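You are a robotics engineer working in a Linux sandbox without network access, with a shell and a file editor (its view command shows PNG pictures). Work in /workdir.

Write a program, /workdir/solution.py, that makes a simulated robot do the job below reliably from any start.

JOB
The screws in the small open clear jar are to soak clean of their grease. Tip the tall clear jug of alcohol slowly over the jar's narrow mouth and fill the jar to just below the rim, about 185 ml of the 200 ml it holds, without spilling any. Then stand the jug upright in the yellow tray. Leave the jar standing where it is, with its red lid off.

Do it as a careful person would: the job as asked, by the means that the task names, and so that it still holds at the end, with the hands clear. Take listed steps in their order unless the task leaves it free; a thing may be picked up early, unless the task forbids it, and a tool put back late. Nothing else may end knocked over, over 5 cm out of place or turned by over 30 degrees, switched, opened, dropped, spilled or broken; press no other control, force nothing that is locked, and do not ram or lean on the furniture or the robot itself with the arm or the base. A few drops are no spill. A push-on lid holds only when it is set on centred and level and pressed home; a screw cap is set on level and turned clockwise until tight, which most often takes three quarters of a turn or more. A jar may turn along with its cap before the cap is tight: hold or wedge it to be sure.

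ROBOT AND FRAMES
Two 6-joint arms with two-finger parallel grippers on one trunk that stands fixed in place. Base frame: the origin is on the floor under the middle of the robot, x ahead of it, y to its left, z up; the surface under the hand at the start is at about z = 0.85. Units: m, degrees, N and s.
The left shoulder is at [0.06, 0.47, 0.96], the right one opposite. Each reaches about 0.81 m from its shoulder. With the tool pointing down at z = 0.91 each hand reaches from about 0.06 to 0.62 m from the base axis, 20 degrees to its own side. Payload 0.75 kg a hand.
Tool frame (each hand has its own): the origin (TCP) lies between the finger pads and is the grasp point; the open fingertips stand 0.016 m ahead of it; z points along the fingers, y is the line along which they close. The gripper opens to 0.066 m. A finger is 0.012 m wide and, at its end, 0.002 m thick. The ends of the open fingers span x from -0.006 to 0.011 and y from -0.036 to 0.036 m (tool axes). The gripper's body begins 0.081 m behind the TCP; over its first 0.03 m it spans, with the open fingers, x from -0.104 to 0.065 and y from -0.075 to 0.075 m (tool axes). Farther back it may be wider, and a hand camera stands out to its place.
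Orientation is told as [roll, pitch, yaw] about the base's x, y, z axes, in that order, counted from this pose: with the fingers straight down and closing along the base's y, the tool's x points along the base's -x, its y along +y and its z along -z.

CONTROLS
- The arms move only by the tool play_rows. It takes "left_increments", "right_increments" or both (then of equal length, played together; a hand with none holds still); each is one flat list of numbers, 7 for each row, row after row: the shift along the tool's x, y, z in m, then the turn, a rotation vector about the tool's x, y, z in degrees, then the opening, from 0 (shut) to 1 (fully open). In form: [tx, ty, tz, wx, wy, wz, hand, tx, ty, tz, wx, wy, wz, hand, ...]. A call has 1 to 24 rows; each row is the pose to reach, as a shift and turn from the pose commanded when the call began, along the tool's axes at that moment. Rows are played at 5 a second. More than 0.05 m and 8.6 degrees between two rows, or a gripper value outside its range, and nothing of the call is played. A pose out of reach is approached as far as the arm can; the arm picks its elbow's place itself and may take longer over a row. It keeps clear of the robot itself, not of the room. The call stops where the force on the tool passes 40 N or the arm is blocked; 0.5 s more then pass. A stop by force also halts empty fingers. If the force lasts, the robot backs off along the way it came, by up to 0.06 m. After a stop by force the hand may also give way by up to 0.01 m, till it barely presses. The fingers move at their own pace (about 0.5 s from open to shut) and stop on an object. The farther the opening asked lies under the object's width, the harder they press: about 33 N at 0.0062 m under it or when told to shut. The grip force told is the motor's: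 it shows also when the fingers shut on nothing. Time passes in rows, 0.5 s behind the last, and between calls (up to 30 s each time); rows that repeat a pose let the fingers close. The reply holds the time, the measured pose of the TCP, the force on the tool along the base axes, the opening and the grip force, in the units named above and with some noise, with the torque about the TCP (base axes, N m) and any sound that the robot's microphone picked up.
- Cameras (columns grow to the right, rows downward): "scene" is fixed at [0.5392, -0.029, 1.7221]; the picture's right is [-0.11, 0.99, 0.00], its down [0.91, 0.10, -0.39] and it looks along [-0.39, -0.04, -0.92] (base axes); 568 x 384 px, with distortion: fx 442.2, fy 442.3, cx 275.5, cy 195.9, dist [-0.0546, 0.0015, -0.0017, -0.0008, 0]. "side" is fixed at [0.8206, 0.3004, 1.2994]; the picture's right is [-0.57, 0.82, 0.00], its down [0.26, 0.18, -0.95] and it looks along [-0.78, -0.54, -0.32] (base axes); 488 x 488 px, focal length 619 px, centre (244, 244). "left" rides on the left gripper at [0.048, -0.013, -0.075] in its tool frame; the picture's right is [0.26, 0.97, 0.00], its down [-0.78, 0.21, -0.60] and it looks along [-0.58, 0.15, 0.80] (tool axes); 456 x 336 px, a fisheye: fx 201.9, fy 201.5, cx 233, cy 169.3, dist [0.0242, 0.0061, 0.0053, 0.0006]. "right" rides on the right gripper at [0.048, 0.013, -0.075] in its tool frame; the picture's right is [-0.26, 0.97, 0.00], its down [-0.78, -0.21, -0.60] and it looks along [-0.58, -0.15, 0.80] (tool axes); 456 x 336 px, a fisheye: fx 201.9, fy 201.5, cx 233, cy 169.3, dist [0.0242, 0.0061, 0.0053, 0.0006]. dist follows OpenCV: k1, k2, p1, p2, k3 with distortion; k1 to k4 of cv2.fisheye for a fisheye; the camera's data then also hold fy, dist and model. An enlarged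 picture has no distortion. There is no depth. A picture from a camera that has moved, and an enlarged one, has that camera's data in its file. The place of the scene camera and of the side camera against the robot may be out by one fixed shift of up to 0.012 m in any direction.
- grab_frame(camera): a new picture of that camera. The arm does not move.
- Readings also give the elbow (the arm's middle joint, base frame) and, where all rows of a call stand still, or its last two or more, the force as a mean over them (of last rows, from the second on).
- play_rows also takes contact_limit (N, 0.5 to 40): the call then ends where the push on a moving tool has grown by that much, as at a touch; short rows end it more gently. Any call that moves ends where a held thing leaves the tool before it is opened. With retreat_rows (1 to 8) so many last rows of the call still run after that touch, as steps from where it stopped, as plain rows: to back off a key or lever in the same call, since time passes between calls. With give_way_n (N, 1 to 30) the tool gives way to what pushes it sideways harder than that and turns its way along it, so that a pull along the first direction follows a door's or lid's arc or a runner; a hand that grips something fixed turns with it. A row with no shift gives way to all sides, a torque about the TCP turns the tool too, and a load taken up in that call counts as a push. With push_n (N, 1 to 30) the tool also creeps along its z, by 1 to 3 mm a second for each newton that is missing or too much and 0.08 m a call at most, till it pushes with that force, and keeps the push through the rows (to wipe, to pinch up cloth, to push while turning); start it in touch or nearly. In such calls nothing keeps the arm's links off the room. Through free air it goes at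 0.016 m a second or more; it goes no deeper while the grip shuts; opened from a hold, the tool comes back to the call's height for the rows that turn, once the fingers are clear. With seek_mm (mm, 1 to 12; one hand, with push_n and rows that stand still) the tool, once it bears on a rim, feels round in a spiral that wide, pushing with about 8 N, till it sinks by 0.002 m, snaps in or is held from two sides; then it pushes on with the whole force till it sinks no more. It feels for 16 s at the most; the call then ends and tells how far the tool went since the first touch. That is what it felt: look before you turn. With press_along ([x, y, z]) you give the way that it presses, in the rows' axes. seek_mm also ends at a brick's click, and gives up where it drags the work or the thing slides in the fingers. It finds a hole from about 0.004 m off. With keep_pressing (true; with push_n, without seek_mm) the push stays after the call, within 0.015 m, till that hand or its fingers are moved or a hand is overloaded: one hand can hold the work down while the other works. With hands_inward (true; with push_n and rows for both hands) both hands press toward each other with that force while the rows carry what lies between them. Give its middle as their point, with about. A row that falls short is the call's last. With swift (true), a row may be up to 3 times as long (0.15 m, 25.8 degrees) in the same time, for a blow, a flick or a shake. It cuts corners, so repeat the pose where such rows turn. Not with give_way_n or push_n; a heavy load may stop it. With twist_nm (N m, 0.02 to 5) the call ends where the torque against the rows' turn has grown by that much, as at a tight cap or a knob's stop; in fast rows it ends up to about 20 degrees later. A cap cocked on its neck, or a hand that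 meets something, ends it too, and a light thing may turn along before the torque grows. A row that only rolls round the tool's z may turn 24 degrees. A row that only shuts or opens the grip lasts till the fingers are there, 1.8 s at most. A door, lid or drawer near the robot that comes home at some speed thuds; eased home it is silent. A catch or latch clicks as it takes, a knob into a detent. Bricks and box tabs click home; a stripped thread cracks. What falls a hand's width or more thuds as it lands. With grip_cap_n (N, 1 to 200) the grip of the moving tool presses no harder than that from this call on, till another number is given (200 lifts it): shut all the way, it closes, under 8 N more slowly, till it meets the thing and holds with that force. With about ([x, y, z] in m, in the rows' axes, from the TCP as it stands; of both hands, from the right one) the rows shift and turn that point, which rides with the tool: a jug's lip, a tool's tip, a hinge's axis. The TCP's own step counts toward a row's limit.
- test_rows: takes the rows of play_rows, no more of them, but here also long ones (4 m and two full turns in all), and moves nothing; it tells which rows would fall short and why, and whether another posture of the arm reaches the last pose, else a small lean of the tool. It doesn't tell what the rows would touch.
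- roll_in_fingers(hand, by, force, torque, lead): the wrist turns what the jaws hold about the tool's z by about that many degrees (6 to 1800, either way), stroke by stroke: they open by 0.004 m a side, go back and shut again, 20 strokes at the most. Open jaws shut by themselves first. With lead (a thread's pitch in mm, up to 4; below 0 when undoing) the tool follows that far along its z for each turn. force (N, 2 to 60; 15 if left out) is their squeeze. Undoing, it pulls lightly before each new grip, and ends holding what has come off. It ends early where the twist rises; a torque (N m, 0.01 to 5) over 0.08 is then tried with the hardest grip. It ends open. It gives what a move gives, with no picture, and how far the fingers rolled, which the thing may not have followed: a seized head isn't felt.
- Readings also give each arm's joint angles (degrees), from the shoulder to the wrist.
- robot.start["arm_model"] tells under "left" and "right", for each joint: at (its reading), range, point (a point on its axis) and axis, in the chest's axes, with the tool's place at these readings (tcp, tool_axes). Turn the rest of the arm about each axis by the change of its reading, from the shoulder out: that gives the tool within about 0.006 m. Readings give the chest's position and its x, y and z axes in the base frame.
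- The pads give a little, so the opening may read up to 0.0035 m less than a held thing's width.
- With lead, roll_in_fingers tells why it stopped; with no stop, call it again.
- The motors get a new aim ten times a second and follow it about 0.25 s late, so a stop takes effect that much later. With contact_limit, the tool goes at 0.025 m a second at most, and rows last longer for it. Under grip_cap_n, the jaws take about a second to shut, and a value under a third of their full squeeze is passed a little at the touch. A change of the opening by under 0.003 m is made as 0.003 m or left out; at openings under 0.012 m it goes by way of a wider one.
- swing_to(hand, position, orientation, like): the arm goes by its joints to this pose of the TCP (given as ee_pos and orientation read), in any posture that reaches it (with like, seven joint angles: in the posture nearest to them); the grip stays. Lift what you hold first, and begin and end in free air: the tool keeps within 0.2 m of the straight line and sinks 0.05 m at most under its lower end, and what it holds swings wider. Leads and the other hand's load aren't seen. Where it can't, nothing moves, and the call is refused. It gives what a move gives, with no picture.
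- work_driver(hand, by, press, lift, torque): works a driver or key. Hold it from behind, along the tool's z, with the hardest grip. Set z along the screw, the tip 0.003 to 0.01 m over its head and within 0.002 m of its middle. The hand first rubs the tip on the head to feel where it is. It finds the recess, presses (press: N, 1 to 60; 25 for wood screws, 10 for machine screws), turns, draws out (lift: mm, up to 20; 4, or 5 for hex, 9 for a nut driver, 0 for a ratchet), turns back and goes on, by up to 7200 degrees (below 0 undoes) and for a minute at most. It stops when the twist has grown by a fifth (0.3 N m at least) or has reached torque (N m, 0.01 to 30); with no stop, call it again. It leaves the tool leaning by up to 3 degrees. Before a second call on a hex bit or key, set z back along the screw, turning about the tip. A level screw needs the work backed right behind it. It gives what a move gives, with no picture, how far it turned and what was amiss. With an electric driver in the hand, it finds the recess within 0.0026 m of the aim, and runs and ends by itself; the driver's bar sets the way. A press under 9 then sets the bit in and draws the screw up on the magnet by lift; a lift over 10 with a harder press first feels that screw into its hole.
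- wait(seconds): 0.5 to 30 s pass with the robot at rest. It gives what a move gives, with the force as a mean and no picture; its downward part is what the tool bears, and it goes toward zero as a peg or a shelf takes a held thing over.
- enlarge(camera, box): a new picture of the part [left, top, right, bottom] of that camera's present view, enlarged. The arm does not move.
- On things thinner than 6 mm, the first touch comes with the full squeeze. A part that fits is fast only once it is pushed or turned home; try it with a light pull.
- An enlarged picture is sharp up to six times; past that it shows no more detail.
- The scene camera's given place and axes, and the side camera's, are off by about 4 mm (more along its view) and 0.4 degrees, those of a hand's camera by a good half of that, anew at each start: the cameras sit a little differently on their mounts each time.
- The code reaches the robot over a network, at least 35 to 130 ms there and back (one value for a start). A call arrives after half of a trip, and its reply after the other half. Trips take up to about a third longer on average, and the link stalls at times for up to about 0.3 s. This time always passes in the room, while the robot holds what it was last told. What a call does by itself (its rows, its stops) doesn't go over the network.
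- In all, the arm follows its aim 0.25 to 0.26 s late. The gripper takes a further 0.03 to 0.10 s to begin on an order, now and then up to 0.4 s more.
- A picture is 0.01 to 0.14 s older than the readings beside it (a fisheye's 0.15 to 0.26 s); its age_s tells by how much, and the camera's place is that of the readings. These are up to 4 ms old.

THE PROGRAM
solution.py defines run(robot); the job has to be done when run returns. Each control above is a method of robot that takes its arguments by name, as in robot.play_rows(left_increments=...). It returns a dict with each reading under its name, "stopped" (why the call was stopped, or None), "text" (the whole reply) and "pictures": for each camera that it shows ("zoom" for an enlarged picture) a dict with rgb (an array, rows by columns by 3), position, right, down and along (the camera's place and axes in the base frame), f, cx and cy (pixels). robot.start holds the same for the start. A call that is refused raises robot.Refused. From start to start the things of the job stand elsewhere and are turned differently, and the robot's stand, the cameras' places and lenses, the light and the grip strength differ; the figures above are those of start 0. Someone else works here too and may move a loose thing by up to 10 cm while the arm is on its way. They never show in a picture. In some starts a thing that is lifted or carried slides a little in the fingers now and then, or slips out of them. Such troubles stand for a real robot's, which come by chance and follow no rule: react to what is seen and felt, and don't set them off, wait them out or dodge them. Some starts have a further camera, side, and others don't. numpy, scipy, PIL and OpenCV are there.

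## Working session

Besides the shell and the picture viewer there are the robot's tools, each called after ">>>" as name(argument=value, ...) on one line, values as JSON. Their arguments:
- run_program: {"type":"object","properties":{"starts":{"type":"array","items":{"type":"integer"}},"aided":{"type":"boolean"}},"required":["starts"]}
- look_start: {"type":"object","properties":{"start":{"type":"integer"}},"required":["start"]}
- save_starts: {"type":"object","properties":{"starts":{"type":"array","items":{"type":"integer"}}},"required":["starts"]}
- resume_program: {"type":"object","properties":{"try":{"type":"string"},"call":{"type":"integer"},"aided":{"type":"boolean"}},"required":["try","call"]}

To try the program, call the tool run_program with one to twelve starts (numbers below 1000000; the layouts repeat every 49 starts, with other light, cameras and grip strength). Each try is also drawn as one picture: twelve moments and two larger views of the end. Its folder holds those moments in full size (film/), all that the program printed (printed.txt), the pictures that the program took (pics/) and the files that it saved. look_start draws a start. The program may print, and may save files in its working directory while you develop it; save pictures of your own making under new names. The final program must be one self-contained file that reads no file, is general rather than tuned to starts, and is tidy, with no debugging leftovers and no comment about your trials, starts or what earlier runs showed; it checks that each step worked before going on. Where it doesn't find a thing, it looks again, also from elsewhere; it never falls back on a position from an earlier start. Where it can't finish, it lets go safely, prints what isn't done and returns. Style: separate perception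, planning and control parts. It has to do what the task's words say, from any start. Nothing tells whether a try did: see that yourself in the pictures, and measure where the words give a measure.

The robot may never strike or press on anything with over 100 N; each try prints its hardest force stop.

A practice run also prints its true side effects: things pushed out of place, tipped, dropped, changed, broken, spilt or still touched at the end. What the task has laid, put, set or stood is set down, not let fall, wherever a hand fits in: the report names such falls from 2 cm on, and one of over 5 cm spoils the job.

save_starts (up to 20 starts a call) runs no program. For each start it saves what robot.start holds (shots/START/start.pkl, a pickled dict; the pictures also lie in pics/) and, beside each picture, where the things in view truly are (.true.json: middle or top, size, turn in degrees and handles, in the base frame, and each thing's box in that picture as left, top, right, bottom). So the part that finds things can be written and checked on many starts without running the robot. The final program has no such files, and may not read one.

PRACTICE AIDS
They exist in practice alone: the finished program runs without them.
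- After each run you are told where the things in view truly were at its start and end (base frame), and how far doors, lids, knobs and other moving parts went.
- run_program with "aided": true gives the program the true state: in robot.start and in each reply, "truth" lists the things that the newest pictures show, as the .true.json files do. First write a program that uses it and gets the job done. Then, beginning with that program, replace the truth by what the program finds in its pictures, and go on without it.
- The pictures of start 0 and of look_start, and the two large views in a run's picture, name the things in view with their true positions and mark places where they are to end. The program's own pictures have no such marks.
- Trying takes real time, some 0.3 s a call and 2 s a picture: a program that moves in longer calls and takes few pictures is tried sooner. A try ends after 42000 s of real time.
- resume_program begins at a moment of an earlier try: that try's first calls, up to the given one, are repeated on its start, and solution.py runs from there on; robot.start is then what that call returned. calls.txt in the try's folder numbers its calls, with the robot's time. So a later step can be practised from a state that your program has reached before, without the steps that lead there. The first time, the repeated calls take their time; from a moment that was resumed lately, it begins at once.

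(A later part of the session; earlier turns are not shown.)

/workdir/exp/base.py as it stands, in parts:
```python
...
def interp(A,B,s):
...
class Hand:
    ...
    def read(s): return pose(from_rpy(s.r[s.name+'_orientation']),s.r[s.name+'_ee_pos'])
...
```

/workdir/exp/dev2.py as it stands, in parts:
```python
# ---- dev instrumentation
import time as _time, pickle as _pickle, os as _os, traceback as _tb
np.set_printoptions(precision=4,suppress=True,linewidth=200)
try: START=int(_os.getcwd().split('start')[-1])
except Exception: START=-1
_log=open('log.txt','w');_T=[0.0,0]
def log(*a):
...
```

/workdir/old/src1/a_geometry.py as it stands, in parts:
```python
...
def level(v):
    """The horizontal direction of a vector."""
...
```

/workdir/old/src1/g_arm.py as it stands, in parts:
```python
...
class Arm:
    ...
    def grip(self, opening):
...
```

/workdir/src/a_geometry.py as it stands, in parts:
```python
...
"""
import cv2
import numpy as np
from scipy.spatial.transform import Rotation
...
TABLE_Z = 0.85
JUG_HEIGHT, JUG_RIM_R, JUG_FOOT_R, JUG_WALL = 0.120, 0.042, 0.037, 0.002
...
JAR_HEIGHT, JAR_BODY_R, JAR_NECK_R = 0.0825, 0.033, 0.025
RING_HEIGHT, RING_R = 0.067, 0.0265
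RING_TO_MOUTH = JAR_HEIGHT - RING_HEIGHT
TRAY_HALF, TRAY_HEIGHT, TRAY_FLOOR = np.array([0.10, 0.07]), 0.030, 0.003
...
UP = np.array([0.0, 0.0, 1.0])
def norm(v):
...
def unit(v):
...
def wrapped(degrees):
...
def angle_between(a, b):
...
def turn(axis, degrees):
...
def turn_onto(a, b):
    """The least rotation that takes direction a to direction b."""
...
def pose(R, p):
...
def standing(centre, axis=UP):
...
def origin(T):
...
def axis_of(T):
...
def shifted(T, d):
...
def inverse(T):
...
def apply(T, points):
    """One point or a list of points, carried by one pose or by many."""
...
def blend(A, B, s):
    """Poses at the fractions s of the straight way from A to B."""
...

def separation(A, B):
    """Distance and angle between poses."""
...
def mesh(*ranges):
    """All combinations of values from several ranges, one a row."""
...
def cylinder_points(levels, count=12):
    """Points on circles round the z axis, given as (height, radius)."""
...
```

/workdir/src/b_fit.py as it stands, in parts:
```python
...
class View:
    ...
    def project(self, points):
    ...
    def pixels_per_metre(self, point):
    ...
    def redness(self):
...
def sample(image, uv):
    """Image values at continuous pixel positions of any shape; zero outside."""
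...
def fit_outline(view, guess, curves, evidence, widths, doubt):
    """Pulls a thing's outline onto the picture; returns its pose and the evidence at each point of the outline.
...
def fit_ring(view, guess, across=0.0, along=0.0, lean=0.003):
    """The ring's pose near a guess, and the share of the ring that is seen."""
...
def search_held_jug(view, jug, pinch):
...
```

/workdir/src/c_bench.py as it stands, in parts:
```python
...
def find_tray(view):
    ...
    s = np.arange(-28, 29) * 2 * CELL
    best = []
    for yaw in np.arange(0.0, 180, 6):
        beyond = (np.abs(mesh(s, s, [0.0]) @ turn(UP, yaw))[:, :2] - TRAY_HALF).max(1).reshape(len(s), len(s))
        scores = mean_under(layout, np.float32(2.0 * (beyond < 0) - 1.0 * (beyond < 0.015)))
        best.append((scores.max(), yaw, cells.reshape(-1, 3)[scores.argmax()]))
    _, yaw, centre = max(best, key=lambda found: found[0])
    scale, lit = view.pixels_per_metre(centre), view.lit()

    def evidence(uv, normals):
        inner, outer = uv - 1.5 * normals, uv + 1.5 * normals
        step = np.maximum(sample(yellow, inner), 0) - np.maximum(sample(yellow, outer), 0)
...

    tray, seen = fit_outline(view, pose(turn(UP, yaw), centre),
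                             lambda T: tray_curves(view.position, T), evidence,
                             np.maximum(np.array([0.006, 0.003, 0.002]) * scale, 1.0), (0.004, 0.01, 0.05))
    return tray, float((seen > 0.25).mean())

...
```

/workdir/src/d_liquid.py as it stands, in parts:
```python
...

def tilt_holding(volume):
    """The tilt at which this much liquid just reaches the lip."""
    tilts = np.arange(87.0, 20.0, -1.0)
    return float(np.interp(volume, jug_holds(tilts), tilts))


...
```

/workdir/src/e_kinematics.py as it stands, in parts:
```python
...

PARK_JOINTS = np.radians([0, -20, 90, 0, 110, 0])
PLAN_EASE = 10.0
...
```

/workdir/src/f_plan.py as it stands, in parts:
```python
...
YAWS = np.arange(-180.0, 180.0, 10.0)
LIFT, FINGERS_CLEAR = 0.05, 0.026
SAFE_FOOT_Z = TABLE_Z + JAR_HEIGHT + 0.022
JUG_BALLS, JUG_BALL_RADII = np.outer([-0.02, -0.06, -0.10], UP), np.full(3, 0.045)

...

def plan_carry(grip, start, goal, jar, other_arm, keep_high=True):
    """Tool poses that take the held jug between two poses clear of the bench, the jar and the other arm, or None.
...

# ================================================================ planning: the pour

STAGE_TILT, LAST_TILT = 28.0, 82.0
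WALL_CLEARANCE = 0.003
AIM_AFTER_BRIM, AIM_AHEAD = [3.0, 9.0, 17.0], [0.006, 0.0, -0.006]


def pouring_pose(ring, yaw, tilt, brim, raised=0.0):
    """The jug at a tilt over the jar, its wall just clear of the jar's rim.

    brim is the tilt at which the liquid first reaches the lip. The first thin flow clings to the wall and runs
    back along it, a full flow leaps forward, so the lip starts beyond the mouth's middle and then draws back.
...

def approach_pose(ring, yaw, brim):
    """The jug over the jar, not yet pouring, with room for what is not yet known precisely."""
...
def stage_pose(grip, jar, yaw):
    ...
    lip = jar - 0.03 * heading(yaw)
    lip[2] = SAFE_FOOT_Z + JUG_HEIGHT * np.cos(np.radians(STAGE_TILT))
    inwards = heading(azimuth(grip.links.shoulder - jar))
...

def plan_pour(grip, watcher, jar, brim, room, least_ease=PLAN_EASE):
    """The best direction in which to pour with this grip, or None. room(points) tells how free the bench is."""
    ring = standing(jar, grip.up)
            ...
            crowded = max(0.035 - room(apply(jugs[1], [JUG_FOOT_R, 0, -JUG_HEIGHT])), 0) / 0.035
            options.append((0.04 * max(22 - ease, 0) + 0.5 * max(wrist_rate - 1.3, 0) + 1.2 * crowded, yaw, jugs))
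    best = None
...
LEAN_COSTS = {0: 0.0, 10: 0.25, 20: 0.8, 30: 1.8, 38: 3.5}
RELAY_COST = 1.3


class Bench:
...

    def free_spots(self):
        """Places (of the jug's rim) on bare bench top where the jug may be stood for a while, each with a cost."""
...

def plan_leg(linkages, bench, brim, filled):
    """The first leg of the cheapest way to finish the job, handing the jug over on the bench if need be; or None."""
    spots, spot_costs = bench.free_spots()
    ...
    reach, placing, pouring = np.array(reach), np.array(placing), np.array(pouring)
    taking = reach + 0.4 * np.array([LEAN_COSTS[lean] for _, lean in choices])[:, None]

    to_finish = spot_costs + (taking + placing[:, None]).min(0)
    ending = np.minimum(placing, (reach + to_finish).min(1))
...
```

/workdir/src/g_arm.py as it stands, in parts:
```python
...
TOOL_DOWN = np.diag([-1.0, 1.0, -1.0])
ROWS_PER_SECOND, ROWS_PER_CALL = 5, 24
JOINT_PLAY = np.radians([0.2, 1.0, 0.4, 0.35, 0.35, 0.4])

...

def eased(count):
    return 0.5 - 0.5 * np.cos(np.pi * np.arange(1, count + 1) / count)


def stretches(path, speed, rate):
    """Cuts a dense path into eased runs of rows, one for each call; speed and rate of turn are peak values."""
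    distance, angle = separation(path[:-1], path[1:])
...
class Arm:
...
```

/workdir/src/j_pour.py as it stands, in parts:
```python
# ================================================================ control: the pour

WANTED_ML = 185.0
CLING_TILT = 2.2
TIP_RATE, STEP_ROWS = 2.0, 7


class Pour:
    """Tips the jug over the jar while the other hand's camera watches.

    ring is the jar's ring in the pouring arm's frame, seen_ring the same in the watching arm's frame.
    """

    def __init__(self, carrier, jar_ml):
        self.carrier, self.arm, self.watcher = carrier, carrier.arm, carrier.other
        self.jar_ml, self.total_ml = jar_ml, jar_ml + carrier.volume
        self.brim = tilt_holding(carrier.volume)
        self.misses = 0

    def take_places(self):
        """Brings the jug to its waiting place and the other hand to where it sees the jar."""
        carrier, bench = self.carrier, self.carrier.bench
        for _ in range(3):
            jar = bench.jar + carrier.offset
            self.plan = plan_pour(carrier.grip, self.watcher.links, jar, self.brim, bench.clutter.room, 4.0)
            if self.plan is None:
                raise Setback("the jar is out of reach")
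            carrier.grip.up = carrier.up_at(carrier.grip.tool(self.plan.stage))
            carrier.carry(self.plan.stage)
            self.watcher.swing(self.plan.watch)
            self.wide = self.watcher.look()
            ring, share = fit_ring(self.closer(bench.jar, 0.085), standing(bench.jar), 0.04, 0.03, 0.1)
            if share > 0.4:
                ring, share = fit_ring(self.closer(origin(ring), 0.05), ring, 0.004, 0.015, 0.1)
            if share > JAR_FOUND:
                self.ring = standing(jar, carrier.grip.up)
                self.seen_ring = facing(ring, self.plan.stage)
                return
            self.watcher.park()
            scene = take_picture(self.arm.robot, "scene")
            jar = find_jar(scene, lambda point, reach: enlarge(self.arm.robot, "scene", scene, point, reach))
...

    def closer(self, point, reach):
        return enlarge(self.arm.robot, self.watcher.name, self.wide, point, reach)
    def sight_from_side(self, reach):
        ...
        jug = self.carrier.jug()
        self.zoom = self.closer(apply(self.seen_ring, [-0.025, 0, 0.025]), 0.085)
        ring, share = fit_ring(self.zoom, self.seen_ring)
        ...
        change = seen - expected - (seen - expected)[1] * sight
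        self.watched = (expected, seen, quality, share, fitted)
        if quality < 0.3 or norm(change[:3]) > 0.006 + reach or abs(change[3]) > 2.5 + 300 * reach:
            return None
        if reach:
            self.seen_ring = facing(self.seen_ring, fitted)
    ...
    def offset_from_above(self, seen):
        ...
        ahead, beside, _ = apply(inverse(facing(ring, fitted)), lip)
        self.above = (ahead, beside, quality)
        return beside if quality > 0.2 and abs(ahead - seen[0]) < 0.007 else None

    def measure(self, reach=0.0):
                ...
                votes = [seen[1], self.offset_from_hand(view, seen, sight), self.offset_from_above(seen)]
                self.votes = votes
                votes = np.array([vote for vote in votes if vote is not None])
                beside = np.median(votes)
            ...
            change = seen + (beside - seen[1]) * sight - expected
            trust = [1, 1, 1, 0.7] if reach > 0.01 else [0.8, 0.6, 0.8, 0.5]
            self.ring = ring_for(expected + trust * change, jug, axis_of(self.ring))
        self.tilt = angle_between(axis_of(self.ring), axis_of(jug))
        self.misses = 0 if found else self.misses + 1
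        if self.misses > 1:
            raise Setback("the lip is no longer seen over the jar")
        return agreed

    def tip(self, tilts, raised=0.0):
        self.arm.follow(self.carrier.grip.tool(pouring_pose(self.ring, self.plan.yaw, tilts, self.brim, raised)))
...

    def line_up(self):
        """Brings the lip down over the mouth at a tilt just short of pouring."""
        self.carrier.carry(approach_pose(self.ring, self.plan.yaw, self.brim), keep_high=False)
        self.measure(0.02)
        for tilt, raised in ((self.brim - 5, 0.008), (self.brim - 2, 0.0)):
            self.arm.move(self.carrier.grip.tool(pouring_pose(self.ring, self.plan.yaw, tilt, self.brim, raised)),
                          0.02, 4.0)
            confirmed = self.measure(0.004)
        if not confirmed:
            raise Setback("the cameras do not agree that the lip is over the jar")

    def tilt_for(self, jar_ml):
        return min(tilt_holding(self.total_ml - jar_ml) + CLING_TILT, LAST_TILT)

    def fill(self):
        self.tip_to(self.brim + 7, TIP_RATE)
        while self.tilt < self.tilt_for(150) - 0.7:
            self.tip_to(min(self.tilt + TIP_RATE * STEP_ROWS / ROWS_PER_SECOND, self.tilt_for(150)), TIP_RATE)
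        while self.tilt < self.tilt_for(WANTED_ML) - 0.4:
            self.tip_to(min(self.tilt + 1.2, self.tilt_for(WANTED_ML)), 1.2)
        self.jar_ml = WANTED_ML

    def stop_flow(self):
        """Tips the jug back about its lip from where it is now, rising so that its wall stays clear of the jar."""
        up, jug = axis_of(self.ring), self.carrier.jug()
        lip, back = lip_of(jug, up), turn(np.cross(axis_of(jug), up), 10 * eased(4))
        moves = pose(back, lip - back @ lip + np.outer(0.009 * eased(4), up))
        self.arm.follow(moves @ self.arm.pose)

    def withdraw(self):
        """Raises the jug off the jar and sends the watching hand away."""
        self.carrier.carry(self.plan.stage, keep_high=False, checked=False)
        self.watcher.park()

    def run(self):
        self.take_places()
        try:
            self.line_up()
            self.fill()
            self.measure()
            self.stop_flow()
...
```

View /workdir/my/a.png

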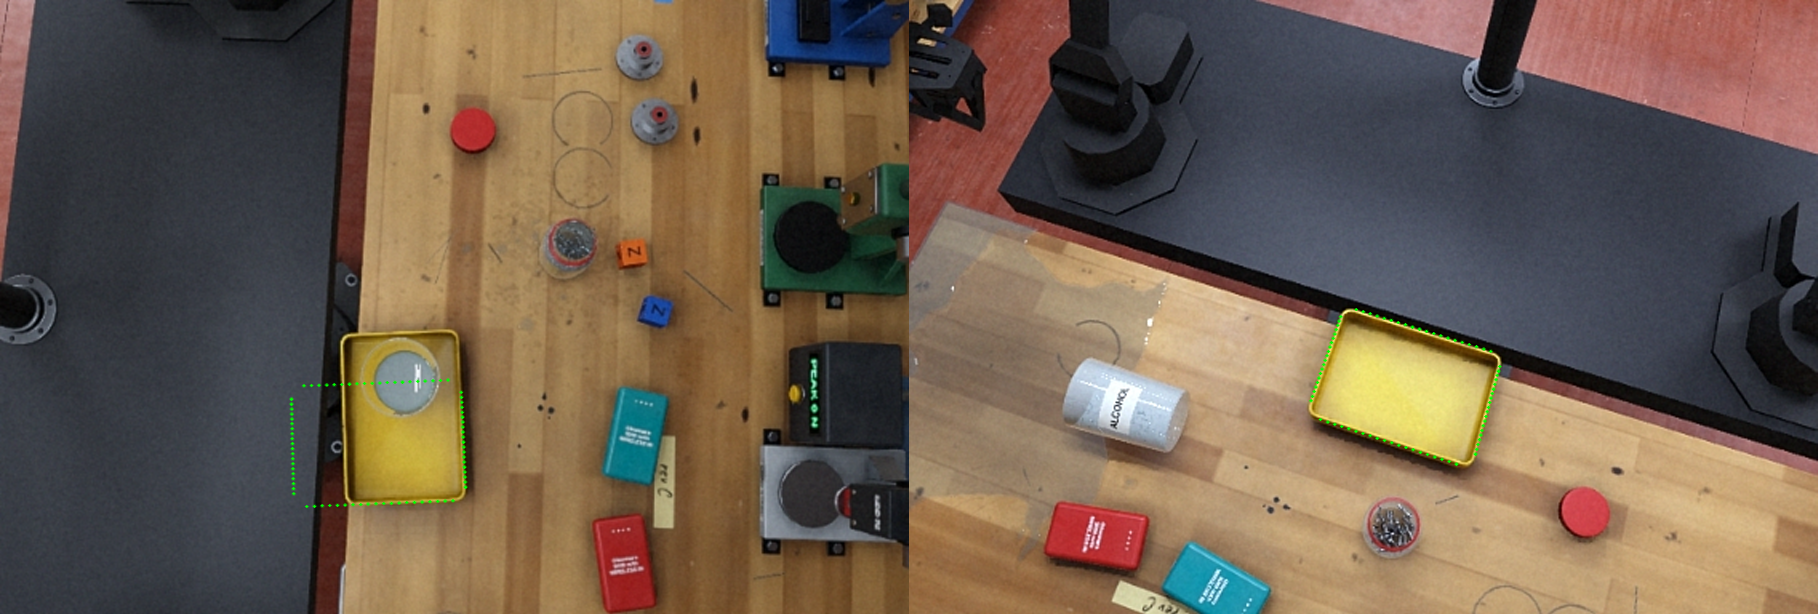

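```bash
cd /workdir; cp -r src old/src_010; python - <<'E'
import re
def sub(f,a,b):
    s=open(f).read();assert s.count(a)==1,(f,a,s.count(a));open(f,'w').write(s.replace(a,b))

# ---- tray: try every yaw's best place
sub('src/c_bench.py','''    best = []
    for yaw in np.arange(0.0, 180, 6):
        beyond = (np.abs(mesh(s, s, [0.0]) @ turn(UP, yaw))[:, :2] - TRAY_HALF).max(1).reshape(len(s), len(s))
        scores = mean_under(layout, np.float32(2.0 * (beyond < 0) - 1.0 * (beyond < 0.015)))
        best.append((scores.max(), yaw, cells.reshape(-1, 3)[scores.argmax()]))
    _, yaw, centre = max(best, key=lambda found: found[0])
    scale, lit = view.pixels_per_metre(centre), view.lit()
''','''    lit, fits = view.lit(), []
''')
sub('src/c_bench.py','''    tray, seen = fit_outline(view, pose(turn(UP, yaw), centre),
                             lambda T: tray_curves(view.position, T), evidence,
                             np.maximum(np.array([0.006, 0.003, 0.002]) * scale, 1.0), (0.004, 0.01, 0.05))
    return tray''','''    for yaw in np.arange(0.0, 180, 6):
        beyond = (np.abs(mesh(s, s, [0.0]) @ turn(UP, yaw))[:, :2] - TRAY_HALF).max(1).reshape(len(s), len(s))
        scores = mean_under(layout, np.float32(2.0 * (beyond < 0) - 1.0 * (beyond < 0.015)))
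        centre = cells.reshape(-1, 3)[scores.argmax()]
        widths = np.maximum(np.array([0.006, 0.003, 0.002]) * view.pixels_per_metre(centre), 1.0)
        fits.append(fit_outline(view, pose(turn(UP, yaw), centre), lambda T: tray_curves(view.position, T), evidence,
                                widths, (0.004, 0.01, 0.05)))
    tray, seen = max(fits, key=lambda fit: fit[1].mean())
    return tray''')

# ---- liquid
sub('src/d_liquid.py','''def tilt_holding(volume):
    """The tilt at which this much liquid just reaches the lip."""
    tilts = np.arange(87.0, 20.0, -1.0)
    return float(np.interp(volume, jug_holds(tilts), tilts))
''','''TILTS = np.arange(87.0, 20.0, -1.0)
HELD_AT_TILTS = jug_holds(TILTS)


def tilt_holding(volume):
    """The tilt at which this much liquid just reaches the lip."""
    return float(np.interp(volume, HELD_AT_TILTS, TILTS))
''')
open('src/d_liquid.py','a').write('''

JAR_ML = 200.0
LEVEL_STEP = 0.0005
LEVELS = np.arange(0.004 - RING_HEIGHT, RING_TO_MOUTH + 1e-6, LEVEL_STEP)


def jar_bore(level):
    """The jar's inner radius at a height above its ring."""
    return np.interp(level, [-0.018, -0.002], [JAR_BODY_R - 0.002, JAR_NECK_R - 0.002])


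JAR_VOLUMES = JAR_ML * np.cumsum(jar_bore(LEVELS) ** 2) / np.sum(jar_bore(LEVELS) ** 2)


def unrest(views):
    """From 0 to 1, how much each pixel changes over pictures taken one after another from the same place."""
    frames = np.array([np.log(cv2.GaussianBlur(view.rgb, (0, 0), 1.2) + 20) for view in views])
    frames -= np.median(frames - frames[0], axis=(1, 2), keepdims=True)
    spread = norm(frames.std(0))
    slope = norm(norm(np.stack(np.gradient(frames.mean(0), axis=(0, 1)), -1)))
    change = (spread / (3 * np.median(spread) + 0.3 * slope)) ** 2
    return np.float32(change / (1 + change))


def jar_content(views, ring, expected, doubt):
    """Millilitres in the jar, and how clearly that shows, from quick pictures taken just after pouring.

    The liquid is as clear as the jar, but its surface still ripples while all else stands still.
    """
    view, up = views[0], axis_of(ring)
    moving, clear = unrest(views), np.float32(view.redness() < 0.25)
    away = unit(np.cross(up, np.cross(origin(ring) - view.position, up)))
    heights = LEVELS[0] + np.arange(-16, len(LEVELS) + 16) * LEVEL_STEP
    window, scores = np.linspace(1, 0.2, 16), 0
    for side in (1, -1):
        wall = side * jar_bore(heights)[:, None, None] * (turn(up, np.linspace(-70, 70, 57)) @ away)
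        uv = view.project(origin(ring) + heights[:, None, None] * up + wall)
        weights = sample(clear, uv)
        sums = [(sample(moving, uv) * weights).mean(1), weights.mean(1) + 1e-3]
        below, above = (np.divide(*(np.convolve(s, kernel, "valid") for s in sums))
                        for kernel in (np.append(np.zeros(17), window), np.append(window[::-1], np.zeros(17))))
        scores = scores + side * (below - above) / 2
    scores = cv2.GaussianBlur(scores, (0, 0), 2.5).ravel()
    best = (scores - 0.01 * ((JAR_VOLUMES - expected) / doubt) ** 2).argmax()
    return float(JAR_VOLUMES[best]), float(scores[best])
''')

# ---- planning
sub('src/f_plan.py','''LIFT, FINGERS_CLEAR = 0.05, 0.026
SAFE_FOOT_Z = TABLE_Z + JAR_HEIGHT + 0.022
''','''FINGERS_CLEAR = 0.026
JUG_HULL = np.vstack([cylinder_points([(-0.5 * JUG_HEIGHT, JUG_RIM_R), (-JUG_HEIGHT, JUG_FOOT_R)]), -JUG_HEIGHT * UP])
''')
s=open('src/f_plan.py').read()
i,j=s.index('def plan_carry('),s.index('# ================================================================ planning: the pour')
s=s[:i]+'''def plan_carry(grip, start, goal, jar, headroom, other_arm):
    """Tool poses that take the held jug between two poses clear of the bench, the jar and the other arm, or None.

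    headroom(jugs) tells how much lower the jug could safely be. The way is a cubic curve, improved by random trials,
    that keeps the jug as low and as upright as it can: that is where a slip does least harm.
    """
    a, b = grip.stance(start), grip.stance(goal)
    twists = np.degrees([grip.links.joints(grip.tool(jug))[5] for jug in (start, goal)])
    expected = wrapped(grip.links.waist(grip.tool(goal)) - grip.links.waist(grip.tool(start))) - twists[1] + twists[0]
    b[3] = a[3] + expected + wrapped(b[3] - a[3] - expected)

    def along(inner, samples):
        s = np.linspace(0, 1, samples)[:, None]
        return grip.jug_at((1 - s) ** 3 * a + 3 * s * (1 - s) * (np.hstack([1 - s, s]) @ inner) + s ** 3 * b)

    def short_of(values, wanted, slack):
        """By how much each way falls below what is wanted, or below what its ends allow."""
        return np.maximum(min(wanted, values[0, 0] - slack, values[0, -1] - slack) - values.min(1), 0)

    random, count, best = np.random.default_rng(0), 160, np.linspace(a, b, 4)[1:3]
    for spread in (1.0, 1.0, 0.5, 0.3, 0.15):
        sizes = np.linspace(0, spread, count)[:, None, None] * np.append([0.16] * 3, 0.7 * np.abs(b - a)[3:])
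        inner = best + random.uniform(-1, 1, (count, 2, 6)) * sizes
        inner[..., 3:] = np.clip(inner[..., 3:], np.minimum(a, b)[3:], np.maximum(a, b)[3:])
        jugs = along(inner, 25)
        faults = (short_of(grip.links.ease(grip.tool(jugs)), 4, 0.5) / 500 + short_of(headroom(jugs), 0.0, 0.001) +
                  short_of(jar_gap(jugs, jar), 0.03, 0.002) +
                  short_of(ball_gap(*grip.balls(jugs), other_arm, ARM_RADII), 0.03, 0.005))
        feet = apply(jugs, -JUG_HEIGHT * UP)
        harm = feet[:, 1:, 2] - TABLE_Z + 0.001 * angle_between(axis_of(jugs[:, 1:]), grip.up)
        steps = np.diff(feet, axis=1)
        cost = (norm(steps) * (1 + 25 * harm)).sum(1) + 2 * norm(np.diff(steps, axis=1)).sum(1) + 100 * faults
        best, fault = inner[cost.argmin()], faults[cost.argmin()]
    return grip.tool(along(best, 80)) if fault < 0.003 else None


'''+s[j:]
open('src/f_plan.py','w').write(s)
sub('src/f_plan.py','''STAGE_TILT, LAST_TILT = 28.0, 82.0
WALL_CLEARANCE = 0.003
AIM_AFTER_BRIM, AIM_AHEAD = [3.0, 9.0, 17.0], [0.006, 0.0, -0.006]
''','''STAGE_TILT, LAST_TILT = 28.0, 82.0
STAGE_FOOT_Z = TABLE_Z + JAR_HEIGHT + 0.022
WALL_CLEARANCE = 0.003
AIM_AFTER_BRIM, AIM_AHEAD = [3.0, 17.0], [0.002, -0.002]
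ONSET_RATE, TIP_RATE = 8.0, 4.0
CUT_OFF = eased(4)
CUT_OFF_TILT, CUT_OFF_RISE = 11.0, 0.004
FLOW_PER_SQUARE_DEGREE, CLING_TILT = 1.2, 1.8
''')
sub('src/f_plan.py','lip[2] = SAFE_FOOT_Z +','lip[2] = STAGE_FOOT_Z +')
sub('src/f_plan.py','''def approach_pose(''','''def portion_tilts(start, brim, peak):
    """The jug's tilt in each row of one portion, up to the peak and back.

    A mere trickle breaks up into spray, so the flow is started and cut off promptly and kept steady in between.
    """
    flowing = np.clip(brim + 4, start, peak)
    times = np.cumsum([0, (flowing - start) / ONSET_RATE, (peak - flowing) / TIP_RATE])
    rows = int(np.clip(round(times[-1] * ROWS_PER_SECOND), 2, ROWS_PER_CALL - len(CUT_OFF)))
    return np.append(np.interp(np.linspace(0, times[-1], rows + 1)[1:], times, [start, flowing, peak]),
                     peak - CUT_OFF_TILT * CUT_OFF)


def poured(volume, start, tilts):
    """Millilitres that leave the jug along rows of tilts: its lip is a weir, with the head given by the tilt."""
    left, steps = volume, 4
    for tilt in np.interp(np.arange(0.5, steps * len(tilts)) / steps, np.arange(len(tilts) + 1), [start, *tilts]):
        head = max(tilt - tilt_holding(left), CLING_TILT)
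        left -= FLOW_PER_SQUARE_DEGREE * (head ** 2 - CLING_TILT ** 2) / (steps * ROWS_PER_SECOND)
    return volume - left


def plan_portion(ring, yaw, volume, start, wanted):
    """The jug's pose in each row of a portion, and the millilitres that this should pour."""
    brim = tilt_holding(volume)
    low, high = max(start, brim), LAST_TILT + 2
    for _ in range(12):
        peak = (low + high) / 2
        tilts = portion_tilts(start, brim, peak)
        low, high = (peak, high) if poured(volume, start, tilts) < wanted else (low, peak)
    back = np.append(np.zeros(len(tilts) - len(CUT_OFF)), CUT_OFF)
    return pouring_pose(ring, yaw, tilts, brim - CUT_OFF_TILT * back, CUT_OFF_RISE * back), poured(volume, start, tilts)


def approach_pose(''')
sub('src/f_plan.py','''def plan_pour(grip, watcher, jar, brim, room, least_ease=PLAN_EASE):
    """The best direction in which to pour with this grip, or None. room(points) tells how free the bench is."""''',
'''def plan_pour(grip, watcher, jar, brim, room, least_ease=PLAN_EASE, failed_yaws=()):
    """The best direction in which to pour with this grip, or None. room(points) tells how free the bench is."""''')
sub('src/f_plan.py','''            options.append((0.04 * max(22 - ease, 0) + 0.5 * max(wrist_rate - 1.3, 0) + 1.2 * crowded, yaw, jugs))''',
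'''            failures = sum(abs(wrapped(yaw - failed)) < 15 for failed in failed_yaws)
            cost = 0.04 * max(22 - ease, 0) + 0.5 * max(wrist_rate - 1.3, 0) + 1.2 * crowded + 2 * failures
            options.append((cost, yaw, jugs))''')
sub('src/f_plan.py','''RELAY_COST = 1.3
''','''RELAY_COST, FAILURE_COST = 1.3, 0.7
LOW_LIFT, HIGH_LIFT = 0.022, 0.052
''')
sub('src/f_plan.py','''    def free_spots(self):''','''    def headroom(self, jugs):
        """How much lower the carried jug could be: it may pass low over bare bench top, higher over the rest."""
        points = apply(jugs, JUG_HULL)
        beside_tray = (np.abs((points - origin(self.tray)) @ self.tray[:3, :2]) - TRAY_HALF).max(-1)
        lift = np.interp(np.minimum(self.clutter.room(points), beside_tray), [0.012, 0.03], [HIGH_LIFT, LOW_LIFT])
        return (points[..., 2] - TABLE_Z - lift).min(-1)

    def free_spots(self):''')
sub('src/f_plan.py','''def plan_leg(linkages, bench, brim, filled):
    """The first leg of the cheapest way to finish the job, handing the jug over on the bench if need be; or None."""''',
'''def plan_leg(linkages, bench, brim, filled, failed):
    """The first leg of the cheapest way to finish the job, handing the jug over on the bench if need be; or None.

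    failed lists the hands, each with its lean, whose legs went wrong before.
    """''')
sub('src/f_plan.py','''np.array([LEAN_COSTS[lean] for _, lean in choices])[:, None]
''','''np.array([LEAN_COSTS[lean] for _, lean in choices])[:, None]
    taking += FAILURE_COST * np.array([failed.count(choice) for choice in choices])[:, None]
''')
sub('src/g_arm.py','''ROWS_PER_SECOND, ROWS_PER_CALL = 5, 24
''','')
sub('src/g_arm.py','''def eased(count):
    return 0.5 - 0.5 * np.cos(np.pi * np.arange(1, count + 1) / count)


''','''class Slip(Setback):
    """The jug slid in the fingers or left them."""


''')
sub('src/e_kinematics.py','''PARK_JOINTS =''','''ROWS_PER_SECOND, ROWS_PER_CALL = 5, 24
PARK_JOINTS =''')
sub('src/a_geometry.py','''def separation(''','''def eased(count):
    """Fractions of a way that starts and ends gently, one a step."""
    return 0.5 - 0.5 * np.cos(np.pi * np.arange(1, count + 1) / count)


def separation(''')
sub('src/a_geometry.py','import cv2\n','import time\n\nimport cv2\n')
E
cat > src/i_carry.py <<'E'
# ================================================================ control: the jug in a hand

OPEN, HALF_SHUT, SHUT = 0.7, 0.3, 0.0
STANDING_FIT, HELD_FIT = 0.45, 0.36
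LEAST_GAP, LEAST_DEPTH = 0.001, 0.013


class Carrier:
    """One arm picking up, carrying and setting down the jug.

    An arm's readings are a little off, so it works in its own frame: offset takes the bench's places there.
    """

    def __init__(self, arm, other, bench):
        self.arm, self.other, self.bench = arm, other, bench
        self.grip, self.quality, self.pinched, self.round_wall = None, 1.0, False, False
        self.offset, self.up_at_zero_waist, self.volume = np.zeros(3), UP, None

    def holding(self):
        return self.pinched and self.arm.gap > LEAST_GAP

    def jug(self):
        return self.arm.pose @ self.grip.held

    def up_at(self, tool):
        """The vertical as the arm reads it near a tool pose: its errors turn with the waist."""
        return turn(UP, self.arm.links.waist(tool)) @ self.up_at_zero_waist

    def headroom(self, jugs):
        return self.bench.headroom(shifted(jugs, -self.offset))

    def hovering(self, jug):
        """The jug's pose straight above another, as low as it may be carried there."""
        return shifted(jug, -self.headroom(jug) * UP)

    def sight_standing(self, jug, reach, lean):
        view = self.arm.look()
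        jug, quality = fit_jug(view, jug, reach, reach, lean)
        if quality < STANDING_FIT:
            raise Setback("the jug is not where it stood")
        return view, jug

    def reach_for(self, lean):
        """Brings the open fingers above the jug's wall, and measures how much the jug holds."""
        arm, links = self.arm, self.arm.links
        self.grip = Grip.pinch(links, lean)
        jug = self.grip.stand(self.bench.jug)[0][0]
        arm.opening = OPEN
        arm.swing(links.drawn_back(self.grip.tool(jug), 13))
        view, jug = self.sight_standing(jug, 0.035, 0.1)
        surfaces = [jug_surface(view, jug)]
        self.grip = reaching_pinch(links, lean, surfaces[0][0], jug)
        if self.grip is None:
            raise Setback("the jug is out of reach")
        arm.move(shifted(self.grip.tool(jug), (self.grip.depth() + FINGERS_CLEAR) * axis_of(jug)))
        view, jug = self.sight_standing(jug, 0.012, 0.05)
        surfaces.append(jug_surface(view, jug))
        self.volume = jug_volume(max(surfaces, key=lambda surface: surface[1])[0])
        self.grip.up, self.offset = axis_of(jug), origin(jug) - self.bench.jug
        self.up_at_zero_waist = turn(UP, -links.waist(arm.pose)) @ axis_of(jug)
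        return jug

    def pinch(self, jug):
        """Lowers the fingers round the standing jug's wall and closes them."""
        self.round_wall = True
        for _ in range(3):
            self.arm.move(self.grip.tool(jug), 0.05)
            _, jug = self.sight_standing(jug, 0.006, 0.02)
            if separation(self.arm.pose, self.grip.tool(jug))[0] < 0.003:
                break
        self.grip = Grip(self.arm.links, inverse(self.arm.pose) @ jug, self.grip.up)
        self.arm.set_opening(HALF_SHUT, SHUT)
        self.pinched = True
        self.check_hold()

    def rise(self):
        """Lifts the jug till it is high enough to be carried."""
        for _ in range(3):
            if self.headroom(self.jug()) > -0.003:
                break
            self.arm.move(self.grip.tool(self.hovering(self.jug())), 0.04)
            self.track()

    def pick_up(self, lean):
        self.pinch(self.reach_for(lean))
        self.rise()
        self.check_hold()

    def track(self):
        """Takes note of how the jug sits in the fingers, and returns the picture that shows it."""
        if not self.holding():
            raise Slip("the jug is no longer in the fingers")
        view = self.arm.look()
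        jug, quality = refine_jug(view, [self.jug()])
        if quality < self.quality - 0.05:
            jug, quality = search_held_jug(view, self.jug(), origin(self.arm.pose))
        if quality > HELD_FIT:
            self.grip.held, self.quality = inverse(self.arm.pose) @ jug, quality
        return view

    def check_hold(self):
        view = self.track()
        if self.grip.depth() < LEAST_DEPTH:
            raise Slip("the jug has slid too far in the fingers")
        return view

    def carry(self, goal, checked=True):
        """Takes the jug to a pose, looking at it after each stretch; after a slide, the way is planned anew."""
        for _ in range(5):
            held = self.grip.held
            path = plan_carry(self.grip, self.jug(), goal, self.bench.jar + self.offset, self.headroom,
                              self.other.links.balls(self.other.pose))
            if path is None:
                raise Setback("there is no free way for the jug")
            for poses in stretches(path, 0.11, 22.0):
                self.arm.follow(poses)
                self.check_hold() if checked else self.track()
                if separation(held, self.grip.held)[0] > 0.008:
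                    break
            if separation(self.arm.pose, path[-1])[0] < 0.02:
                return
            self.rise()
        raise Setback("the jug does not get to its place")

    def standing_at(self, spots, costs):
        """The jug's pose, in this arm's frame, at the best of the bench's spots that it reaches."""
        jug = best_stand(self.grip, spots + self.offset, costs, 4.0)
        if jug is None:
            raise Setback("there is no place for the jug within reach")
        self.grip.up = self.up_at(self.grip.tool(jug))
        return pose(turn_onto(axis_of(jug), self.grip.up) @ jug[:3, :3], origin(jug))

    def to_spot(self, costs=None, checked=True):
        """Carries the jug over a free spot of the bench, by default a near one."""
        spots, crowding = self.bench.free_spots()
        if costs is None:
            costs = crowding + 8 * norm(spots + self.offset - origin(self.jug()))
        jug = self.standing_at(spots, costs)
        self.carry(self.hovering(jug), checked)
        return jug

    def tray_moved(self):
        """Looks whether the tray has been moved, and takes its new place if that shows well enough."""
        view = take_picture(self.arm.robot, "scene")
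        if newly_yellow(self.bench.overview, view) < 0.0008:
            return False
        self.bench.overview = view
        self.bench.tray, share = find_tray(view)
        if share < 0.8:
            raise Setback("the tray is not where it stood")
        return True

    def to_tray(self):
        """Carries the jug over the tray."""
        self.tray_moved()
        for _ in range(3):
            jug = self.standing_at(*tray_spots(self.bench.tray))
            self.carry(self.hovering(jug), checked=False)
            if not self.tray_moved():
                return jug
        raise Setback("the tray does not stay in its place")

    def set_down(self, jug):
        """Lowers the jug from above a standing pose till the arm trails because the jug stands, and lets go."""
        arm, up = self.arm, axis_of(jug)
        arm.move(self.grip.tool(shifted(jug, 0.016 * up)), 0.05)
        self.track()
        start = arm.pose
        for depth in np.arange(0.008, 0.06, 0.008):
            before, aim = arm.pose, shifted(start, -depth * up)
            arm.follow(blend(shifted(aim, 0.008 * up), aim, np.arange(1, 5) / 4), in_free_air=False)
            if (origin(arm.pose) - origin(aim)) @ up > 0.007 and (origin(before) - origin(arm.pose)) @ up < 0.003:
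                break
        else:
            raise Setback("the jug does not come to stand")
        place = origin(self.jug()) - self.offset
        self.let_go()
        return place

    def let_go(self):
        """Opens the fingers, unless the jug has left them, and draws them up out of the jug."""
        arm = self.arm
        if self.holding():
            arm.set_opening(0.15, OPEN)
        self.pinched = False
        arm.move(shifted(arm.pose, (self.grip.depth() + FINGERS_CLEAR) * self.grip.up), 0.05)
        self.round_wall = False
        arm.move(arm.links.drawn_back(arm.pose, 8), 0.12)
E
python - <<'E'
s=open('/workdir/src/j_pour.py').read()
i=s.index('    def closer(self');j=s.index('    def tip(self')
mid=s[i:j]
mid=mid.replace("        self.watched = (expected, seen, quality, share, fitted)\n","").replace("        self.above = (ahead, beside, quality)\n","").replace("                self.votes = votes\n","")
mid=mid.replace("self.zoom = self.closer","zoom = self.closer").replace("self.zoom","zoom")
mid=mid.replace('''        if quality < 0.3 or norm(change[:3]) > 0.006 + reach or abs(change[3]) > 2.5 + 300 * reach:
            return None
''','''        if (quality < 0.3 or norm(change[:3]) > 0.006 + reach or abs(change[3]) > 2.5 + 300 * reach or
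                abs(seen[1] - expected[1]) > 0.015 + reach):
            return None
''')
mid=mid.replace('''        self.tilt = angle_between(axis_of(self.ring), axis_of(jug))
        self.misses = 0 if found else self.misses + 1
        if self.misses > 1:
            raise Setback("the lip is no longer seen over the jar")
''','')
mid=mid.replace("trust = [1, 1, 1, 0.7] if reach > 0.01 else [0.8, 0.6, 0.8, 0.5]","trust = [1, 1, 1, 0.7] if reach > 0.01 else [0.8, 0.6, 0.8, 0.5 if reach else 0.2]")
head='''# ================================================================ control: the pour

WANTED_ML, ENOUGH_ML, FIRST_PORTION_ML = 184.0, 176.0, 120.0
LEVEL_FOUND = 0.1


class Filling:
    """How much the jar holds so far, and whether a camera has confirmed that."""

    def __init__(self):
        self.ml, self.seen = 0.0, True

    def done(self):
        return self.ml >= ENOUGH_ML


class Pour:
    """Tips the jug over the jar while the other hand's camera watches.

    ring is the jar's ring in the pouring arm's frame, seen_ring the same in the watching arm's frame.
    """

    def __init__(self, carrier, filling):
        self.carrier, self.filling = carrier, filling
        self.arm, self.watcher = carrier.arm, carrier.other
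        self.plan = self.wide = self.ring = self.seen_ring = None
        self.failed_yaws = []

    def brim(self):
        return tilt_holding(self.carrier.volume)

    def jar_moved(self):
        """Takes the jar's new place if the scene camera shows it elsewhere."""
        robot, bench = self.arm.robot, self.carrier.bench
        scene = take_picture(robot, "scene")
        jar = find_jar(scene, lambda point, reach: enlarge(robot, "scene", scene, point, reach))
        if jar is not None and norm(jar - bench.jar) > 0.005:
            bench.jar = jar

    def take_places(self):
        """Brings the jug to its waiting place and the other hand to where it sees the jar."""
        carrier, bench = self.carrier, self.carrier.bench
        jar = bench.jar + carrier.offset
        carrier.grip.up = carrier.up_at(carrier.grip.tool(self.plan.stage))
        carrier.carry(self.plan.stage)
        self.watcher.swing(self.plan.watch)
        self.wide = self.watcher.look()
        ring, share = fit_ring(self.closer(bench.jar, 0.085), standing(bench.jar), 0.04, 0.03, 0.1)
        if share > 0.4:
            ring, share = fit_ring(self.closer(origin(ring), 0.05), ring, 0.004, 0.015, 0.1)
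        if share < JAR_FOUND:
            raise Setback("the jar is not where it stood")
        self.ring, self.seen_ring = standing(jar, carrier.grip.up), facing(ring, self.plan.stage)

'''.replace('def jar_moved','def look_for_jar')
tail='''    def line_up(self):
        """Brings the lip down over the mouth at a tilt just short of pouring."""
        yaw, brim = self.plan.yaw, self.brim()
        self.carrier.carry(approach_pose(self.ring, yaw, brim))
        agreed = self.measure(0.02) or self.measure(0.02)
        for tilt, raised in ((brim - 5, 0.008), (brim - 2, 0.0)):
            if agreed:
                self.arm.move(self.carrier.grip.tool(pouring_pose(self.ring, yaw, tilt, brim, raised)), 0.02, 4.0)
                agreed = self.measure(0.004) or self.measure(0.004)
        if not agreed:
            raise Setback("the cameras do not agree that the lip is over the jar")

    def read_level(self, doubt):
        views = []
        for _ in range(4):
            views.append(self.closer(apply(self.seen_ring, -0.015 * UP), 0.055))
            time.sleep(0.08)
        ml, clearness = jar_content(views, self.seen_ring, self.filling.ml, doubt)
        self.filling.seen = clearness > LEVEL_FOUND
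        if self.filling.seen:
            self.filling.ml = ml

    def portion(self, wanted):
        """Pours in one steady move that ends with the flow cut off, and then reads the level."""
        carrier = self.carrier
        start = angle_between(axis_of(self.ring), axis_of(carrier.jug()))
        jugs, amount = plan_portion(self.ring, self.plan.yaw, carrier.volume, start, wanted)
        tools = carrier.grip.tool(jugs)
        if self.arm.links.ease(tools).min() < -2:
            raise Setback("the pour is out of reach")
        self.filling.ml, self.filling.seen = self.filling.ml + amount, False
        carrier.volume -= amount
        try:
            self.arm.follow(tools)
        except Setback:
            if carrier.holding():
                self.stop_flow()
            raise
        self.read_level(12.0)

    def stop_flow(self):
        """Tips the jug back about its lip from wherever it is, rising so that its wall stays clear of the jar."""
        up, jug = axis_of(self.ring), self.carrier.jug()
        lip, back = lip_of(jug, up), turn(np.cross(axis_of(jug), up), CUT_OFF_TILT * CUT_OFF)
        self.arm.follow(pose(back, lip - back @ lip + np.outer(0.01 * CUT_OFF, up)) @ self.arm.pose)

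    def fill(self):
        """Pours the greater part, then what the level shows to be missing."""
        for _ in range(4):
            goal = FIRST_PORTION_ML if self.filling.ml < FIRST_PORTION_ML - 40 else WANTED_ML
            self.portion(goal - self.filling.ml)
            if self.filling.done():
                return
            if not (self.measure() or self.measure(0.008)):
                raise Setback("the lip is no longer seen over the jar")
        raise Setback("the level in the jar does not rise")

    def withdraw(self):
        """Raises the jug off the jar and sends the watching hand away."""
        if self.carrier.holding() and self.ring is not None:
            self.carrier.track()
            self.carrier.carry(self.plan.stage, checked=False)
        self.watcher.park()

    def run(self):
        """Fills the jar; where the cameras fail to guide the lip, it tries from another direction."""
        carrier, bench = self.carrier, self.carrier.bench
        while not self.filling.done():
            self.look_for_jar()
            self.ring = None
            self.plan = plan_pour(carrier.grip, self.watcher.links, bench.jar + carrier.offset, self.brim(),
                                  bench.clutter.room, 4.0, self.failed_yaws)
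            if self.plan is None:
                raise Setback("the jar is out of reach")
            try:
                self.take_places()
                self.line_up()
                self.fill()
            except Setback as setback:
                self.failed_yaws.append(self.plan.yaw)
                if isinstance(setback, Slip) or not carrier.holding() or len(self.failed_yaws) > 2:
                    raise
                print("Pouring from another direction, because", setback)
            finally:
                self.withdraw()
'''
open('/workdir/src/j_pour.py','w').write(head+mid+tail)
E
cat > src/k_job.py <<'E'
# ================================================================ control: the job

MOST_LEGS, MOST_SETBACKS = 14, 7


class Job:
    def __init__(self, robot):
        self.robot = robot
        self.arms = {name: Arm(robot, name) for name in ("left", "right")}
        self.filling, self.in_tray = Filling(), False
        self.brim, self.hints, self.failed, self.carrier = tilt_holding(270.0), [], [], None

    def done(self):
        return self.filling.done() and self.in_tray

    def step(self):
        """Looks over the bench and, unless the job is done, takes the jug one leg further."""
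        arms = list(self.arms.values())
        bench = survey(self.robot, arms, self.hints)
        self.in_tray = bench.in_tray(bench.jug, -0.008)
        if self.done():
            return
        leg = plan_leg([arm.links for arm in arms], bench, self.brim, self.filling.done(), self.failed)
        if leg is None:
            raise Setback("no hand reaches far enough")
        other = next(arm for arm in arms if arm.name != leg.name)
        self.carrier, self.in_tray = Carrier(self.arms[leg.name], other, bench), False
        try:
            self.travel(leg, self.carrier)
        except Setback as setback:
            if not isinstance(setback, Slip):
                self.failed.append((leg.name, leg.lean))
            raise

    def travel(self, leg, carrier):
        carrier.pick_up(leg.lean)
        self.brim = tilt_holding(carrier.volume)
        if leg.pours:
            Pour(carrier, self.filling).run()
        self.hints = [carrier.set_down(carrier.to_tray() if leg.to_tray else carrier.to_spot(leg.spot_costs))]

    def free_hands(self):
        """Stands a jug that is still held on the bench and draws the fingers out; tells whether that worked."""
        carrier = self.carrier
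        for _ in range(3):
            try:
                if carrier and carrier.holding():
                    carrier.other.park()
                    carrier.track()
                    carrier.rise()
                    self.hints = [carrier.set_down(carrier.to_spot(checked=False))]
                elif carrier and carrier.round_wall:
                    self.hints = [origin(carrier.jug()) * [1, 1, 0] + (TABLE_Z + JUG_HEIGHT) * UP]
                    carrier.let_go()
                for arm in self.arms.values():
                    arm.park()
                return True
            except Setback as setback:
                print("The hands are not yet free, because", setback)
        return False

    def report(self):
        amount = f"about {self.filling.ml:.0f} ml" + ("" if self.filling.seen else " (reckoned, not seen)")
        if self.done():
            print(f"Done: the jar holds {amount} and the jug stands in the tray.")
        if not self.filling.done():
            print(f"Not done: the jar is not full, it holds {amount}.")
        if not self.in_tray:
            print("Not done: the jug is not seen standing in the tray.")


def run(robot):
    job, setbacks = Job(robot), 0
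    for _ in range(MOST_LEGS):
        try:
            job.step()
        except Setback as setback:
            print("A step failed, because", setback)
            setbacks += 1
            if not job.free_hands() or setbacks == MOST_SETBACKS:
                break
        if job.done():
            break
    else:
        job.free_hands()
    job.report()
E
sed -n '/def closer/,/def line_up/p' src/j_pour.py; cat my/t9.py
```

```text
    def closer(self, point, reach):
        return enlarge(self.arm.robot, self.watcher.name, self.wide, point, reach)

    def sight_from_side(self, reach):
        """The lip's state in the watching camera, and the way along its line of sight per unit of sideways offset."""
        jug = self.carrier.jug()
        zoom = self.closer(apply(self.seen_ring, [-0.025, 0, 0.025]), 0.085)
        ring, share = fit_ring(zoom, self.seen_ring)
        if share < 0.35 or norm(origin(ring) - origin(self.seen_ring)) > 0.008:
            raise Setback("the jar has moved")
        guess = self.seen_ring @ inverse(facing(self.ring, jug)) @ jug
        fitted, quality = fit_jug(zoom, guess, 0.004 + reach, 0.0, 0.03 if reach else 0.01)
        seen, expected = lip_state(self.seen_ring, fitted), lip_state(self.ring, jug)
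        sight = np.append(apply(inverse(self.seen_ring), zoom.position), 0)
        sight /= sight[1]
        change = seen - expected - (seen - expected)[1] * sight
        if (quality < 0.3 or norm(change[:3]) > 0.006 + reach or abs(change[3]) > 2.5 + 300 * reach or
                abs(seen[1] - expected[1]) > 0.015 + reach):
            return None
        if reach:
            self.seen_ring = facing(self.seen_ring, fitted)
        return seen, sight

    def offset_from_hand(self, view, seen, sight):
        """The lip's sideways offset at which the pouring hand's camera shows the far part of the ring."""
        offsets = np.arange(-0.025, 0.025, 0.0005)
        ring = ring_for(seen - seen[1] * sight, self.carrier.jug(), axis_of(self.ring))
        points, tangents = ring_curve(ring)
        scale = view.pixels_per_metre(origin(ring))
        scores = placed_scores(view, points - offsets[:, None, None] * (ring[:3, :3] @ sight[:3]), tangents,
                               ring_evidence(view, scale, 0.001 * scale))
        return offsets[scores.argmax()] if scores.max() > 0.14 else None

    def offset_from_above(self, seen):
        """The lip's sideways offset in the scene camera, against where that last saw the jar."""
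        bench, jug = self.carrier.bench, self.carrier.jug()
        ring = facing(standing(bench.jar), jug)
        guess = ring @ inverse(ring_for(seen, jug, axis_of(self.ring))) @ jug
        zoom = enlarge(self.arm.robot, "scene", bench.overview, origin(guess) - 0.05 * axis_of(guess), 0.09)
        fitted, quality = fit_jug(zoom, guess, 0.01, 0.0, 0.04)
        lip = zoom.at_height(lip_of(fitted, UP), bench.jar[2] + seen[2])
        ahead, beside, _ = apply(inverse(facing(ring, fitted)), lip)
        return beside if quality > 0.2 and abs(ahead - seen[0]) < 0.007 else None

    def measure(self, reach=0.0):
        """Updates the ring's pose from the cameras; tells whether they show it and agree.

        With a reach, the ring is searched that far off, and three cameras vote on the sideways offset.
        """
        view = self.carrier.check_hold()
        jug, found, agreed = self.carrier.jug(), self.sight_from_side(reach), False
        if found:
            (seen, sight), expected = found, lip_state(self.ring, jug)
            beside, agreed = expected[1], True
            if reach:
                votes = [seen[1], self.offset_from_hand(view, seen, sight), self.offset_from_above(seen)]
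                votes = np.array([vote for vote in votes if vote is not None])
                beside = np.median(votes)
                agreed = (np.abs(votes - beside) < 0.005).sum() > 1
            change = seen + (beside - seen[1]) * sight - expected
            trust = [1, 1, 1, 0.7] if reach > 0.01 else [0.8, 0.6, 0.8, 0.5 if reach else 0.2]
            self.ring = ring_for(expected + trust * change, jug, axis_of(self.ring))
        return agreed

    def line_up(self):
exec(open('tools/lib.py').read())
class Fake:
    """clutter from the truth"""
    def __init__(s,T):
        s.B=[(np.array(t['centre']),np.array(t['size'][:2])/2,t['yaw']) for t in T if t['name'] not in('alcohol jug','screw jar') and 0.85<t['centre'][2]<0.9]
    def room(s,p):
        d=np.minimum(p[...,0]-0.22,1.0)
        for c,h,y in s.B:
            q=np.abs((p-c)@turn(UP,y))[...,:2]-h;d=np.minimum(d,norm(np.maximum(q,0)))
        return d
def bench_of(s):
    T={}
    for g in glob.glob(f'shots/{s}/pics/*.true.json'):
        for t in json.load(open(g))['things']:
            if 'centre' in t and 'size' in t and 'yaw' in t: T[(t['name'],tuple(t['centre']))]=t
    L=list(T.values());N={t['name']:t for t in L}
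    jug=np.array(N['alcohol jug']['centre'])+[0,0,.06];jar=np.array(N['screw jar']['centre']);jar[2]=.917;tr=N['kitting tray']
    return Bench(jug,jar,pose(turn(UP,tr['yaw']),np.array(tr['centre'])+[0,0,.015]),Fake(L),None)
start=pickle.load(open('shots/0/start.pkl','rb'));LK={n:Linkage(start,n) for n in('left','right')}
if __name__=='__main__':
  for s in map(int,sys.argv[1:]):
    b=bench_of(s);filled=False;out=[];t0=time.time()
    for k in range(4):
        leg=plan_leg(list(LK.values()),b,52,filled)
        if leg is None: out.append('NONE');break
        g=Grip.pinch(LK[leg.name],leg.lean);o=LK['left' if leg.name=='right' else 'right'];park=o.balls(o.tool(PARK_JOINTS))
        J,e=g.stand(b.jug);J=shifted(J[0],LIFT*UP);txt=f'{leg.name[0].upper()}{leg.lean} c{leg.cost:.1f}'
        if leg.pours:
            P=plan_pour(g,o,b.jar,52,b.clutter.room);filled=True
            eye=apply(P.watch,o.camera)-b.jar
            w1=plan_carry(g,J,P.stage,b.jar,park);A=approach_pose(standing(b.jar),P.yaw,52)
            w2=plan_carry(g,P.stage,A,b.jar,o.balls(P.watch),False)
            w3=plan_carry(g,pouring_pose(standing(b.jar),P.yaw,60,52,0.015),P.stage,b.jar,o.balls(P.watch),False)
            txt+=f' pour c{P.cost:.1f} yaw-w {wrapped(P.yaw-azimuth(b.jar-g.links.shoulder)):.0f} eye {wrapped(azimuth(eye)-P.yaw):.0f}/{norm(eye):.2f} '+''.join('-' if w is not None else 'X' for w in(w1,w2,w3));J=P.stage
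        G=best_stand(g,*tray_spots(b.tray)) if leg.to_tray else best_stand(g,b.free_spots()[0],leg.spot_costs)
        w=plan_carry(g,J,shifted(G,LIFT*UP),b.jar,park)
        txt+=(' tray' if leg.to_tray else ' spot %.2f,%.2f r%.3f'%(*origin(G)[:2],b.clutter.room(origin(G))))+('' if w is not None else ' X')
        out.append(txt);b.jug=origin(G)
        if leg.to_tray: break
    print(s,' | '.join(out),'t %.1f'%(time.time()-t0))
```

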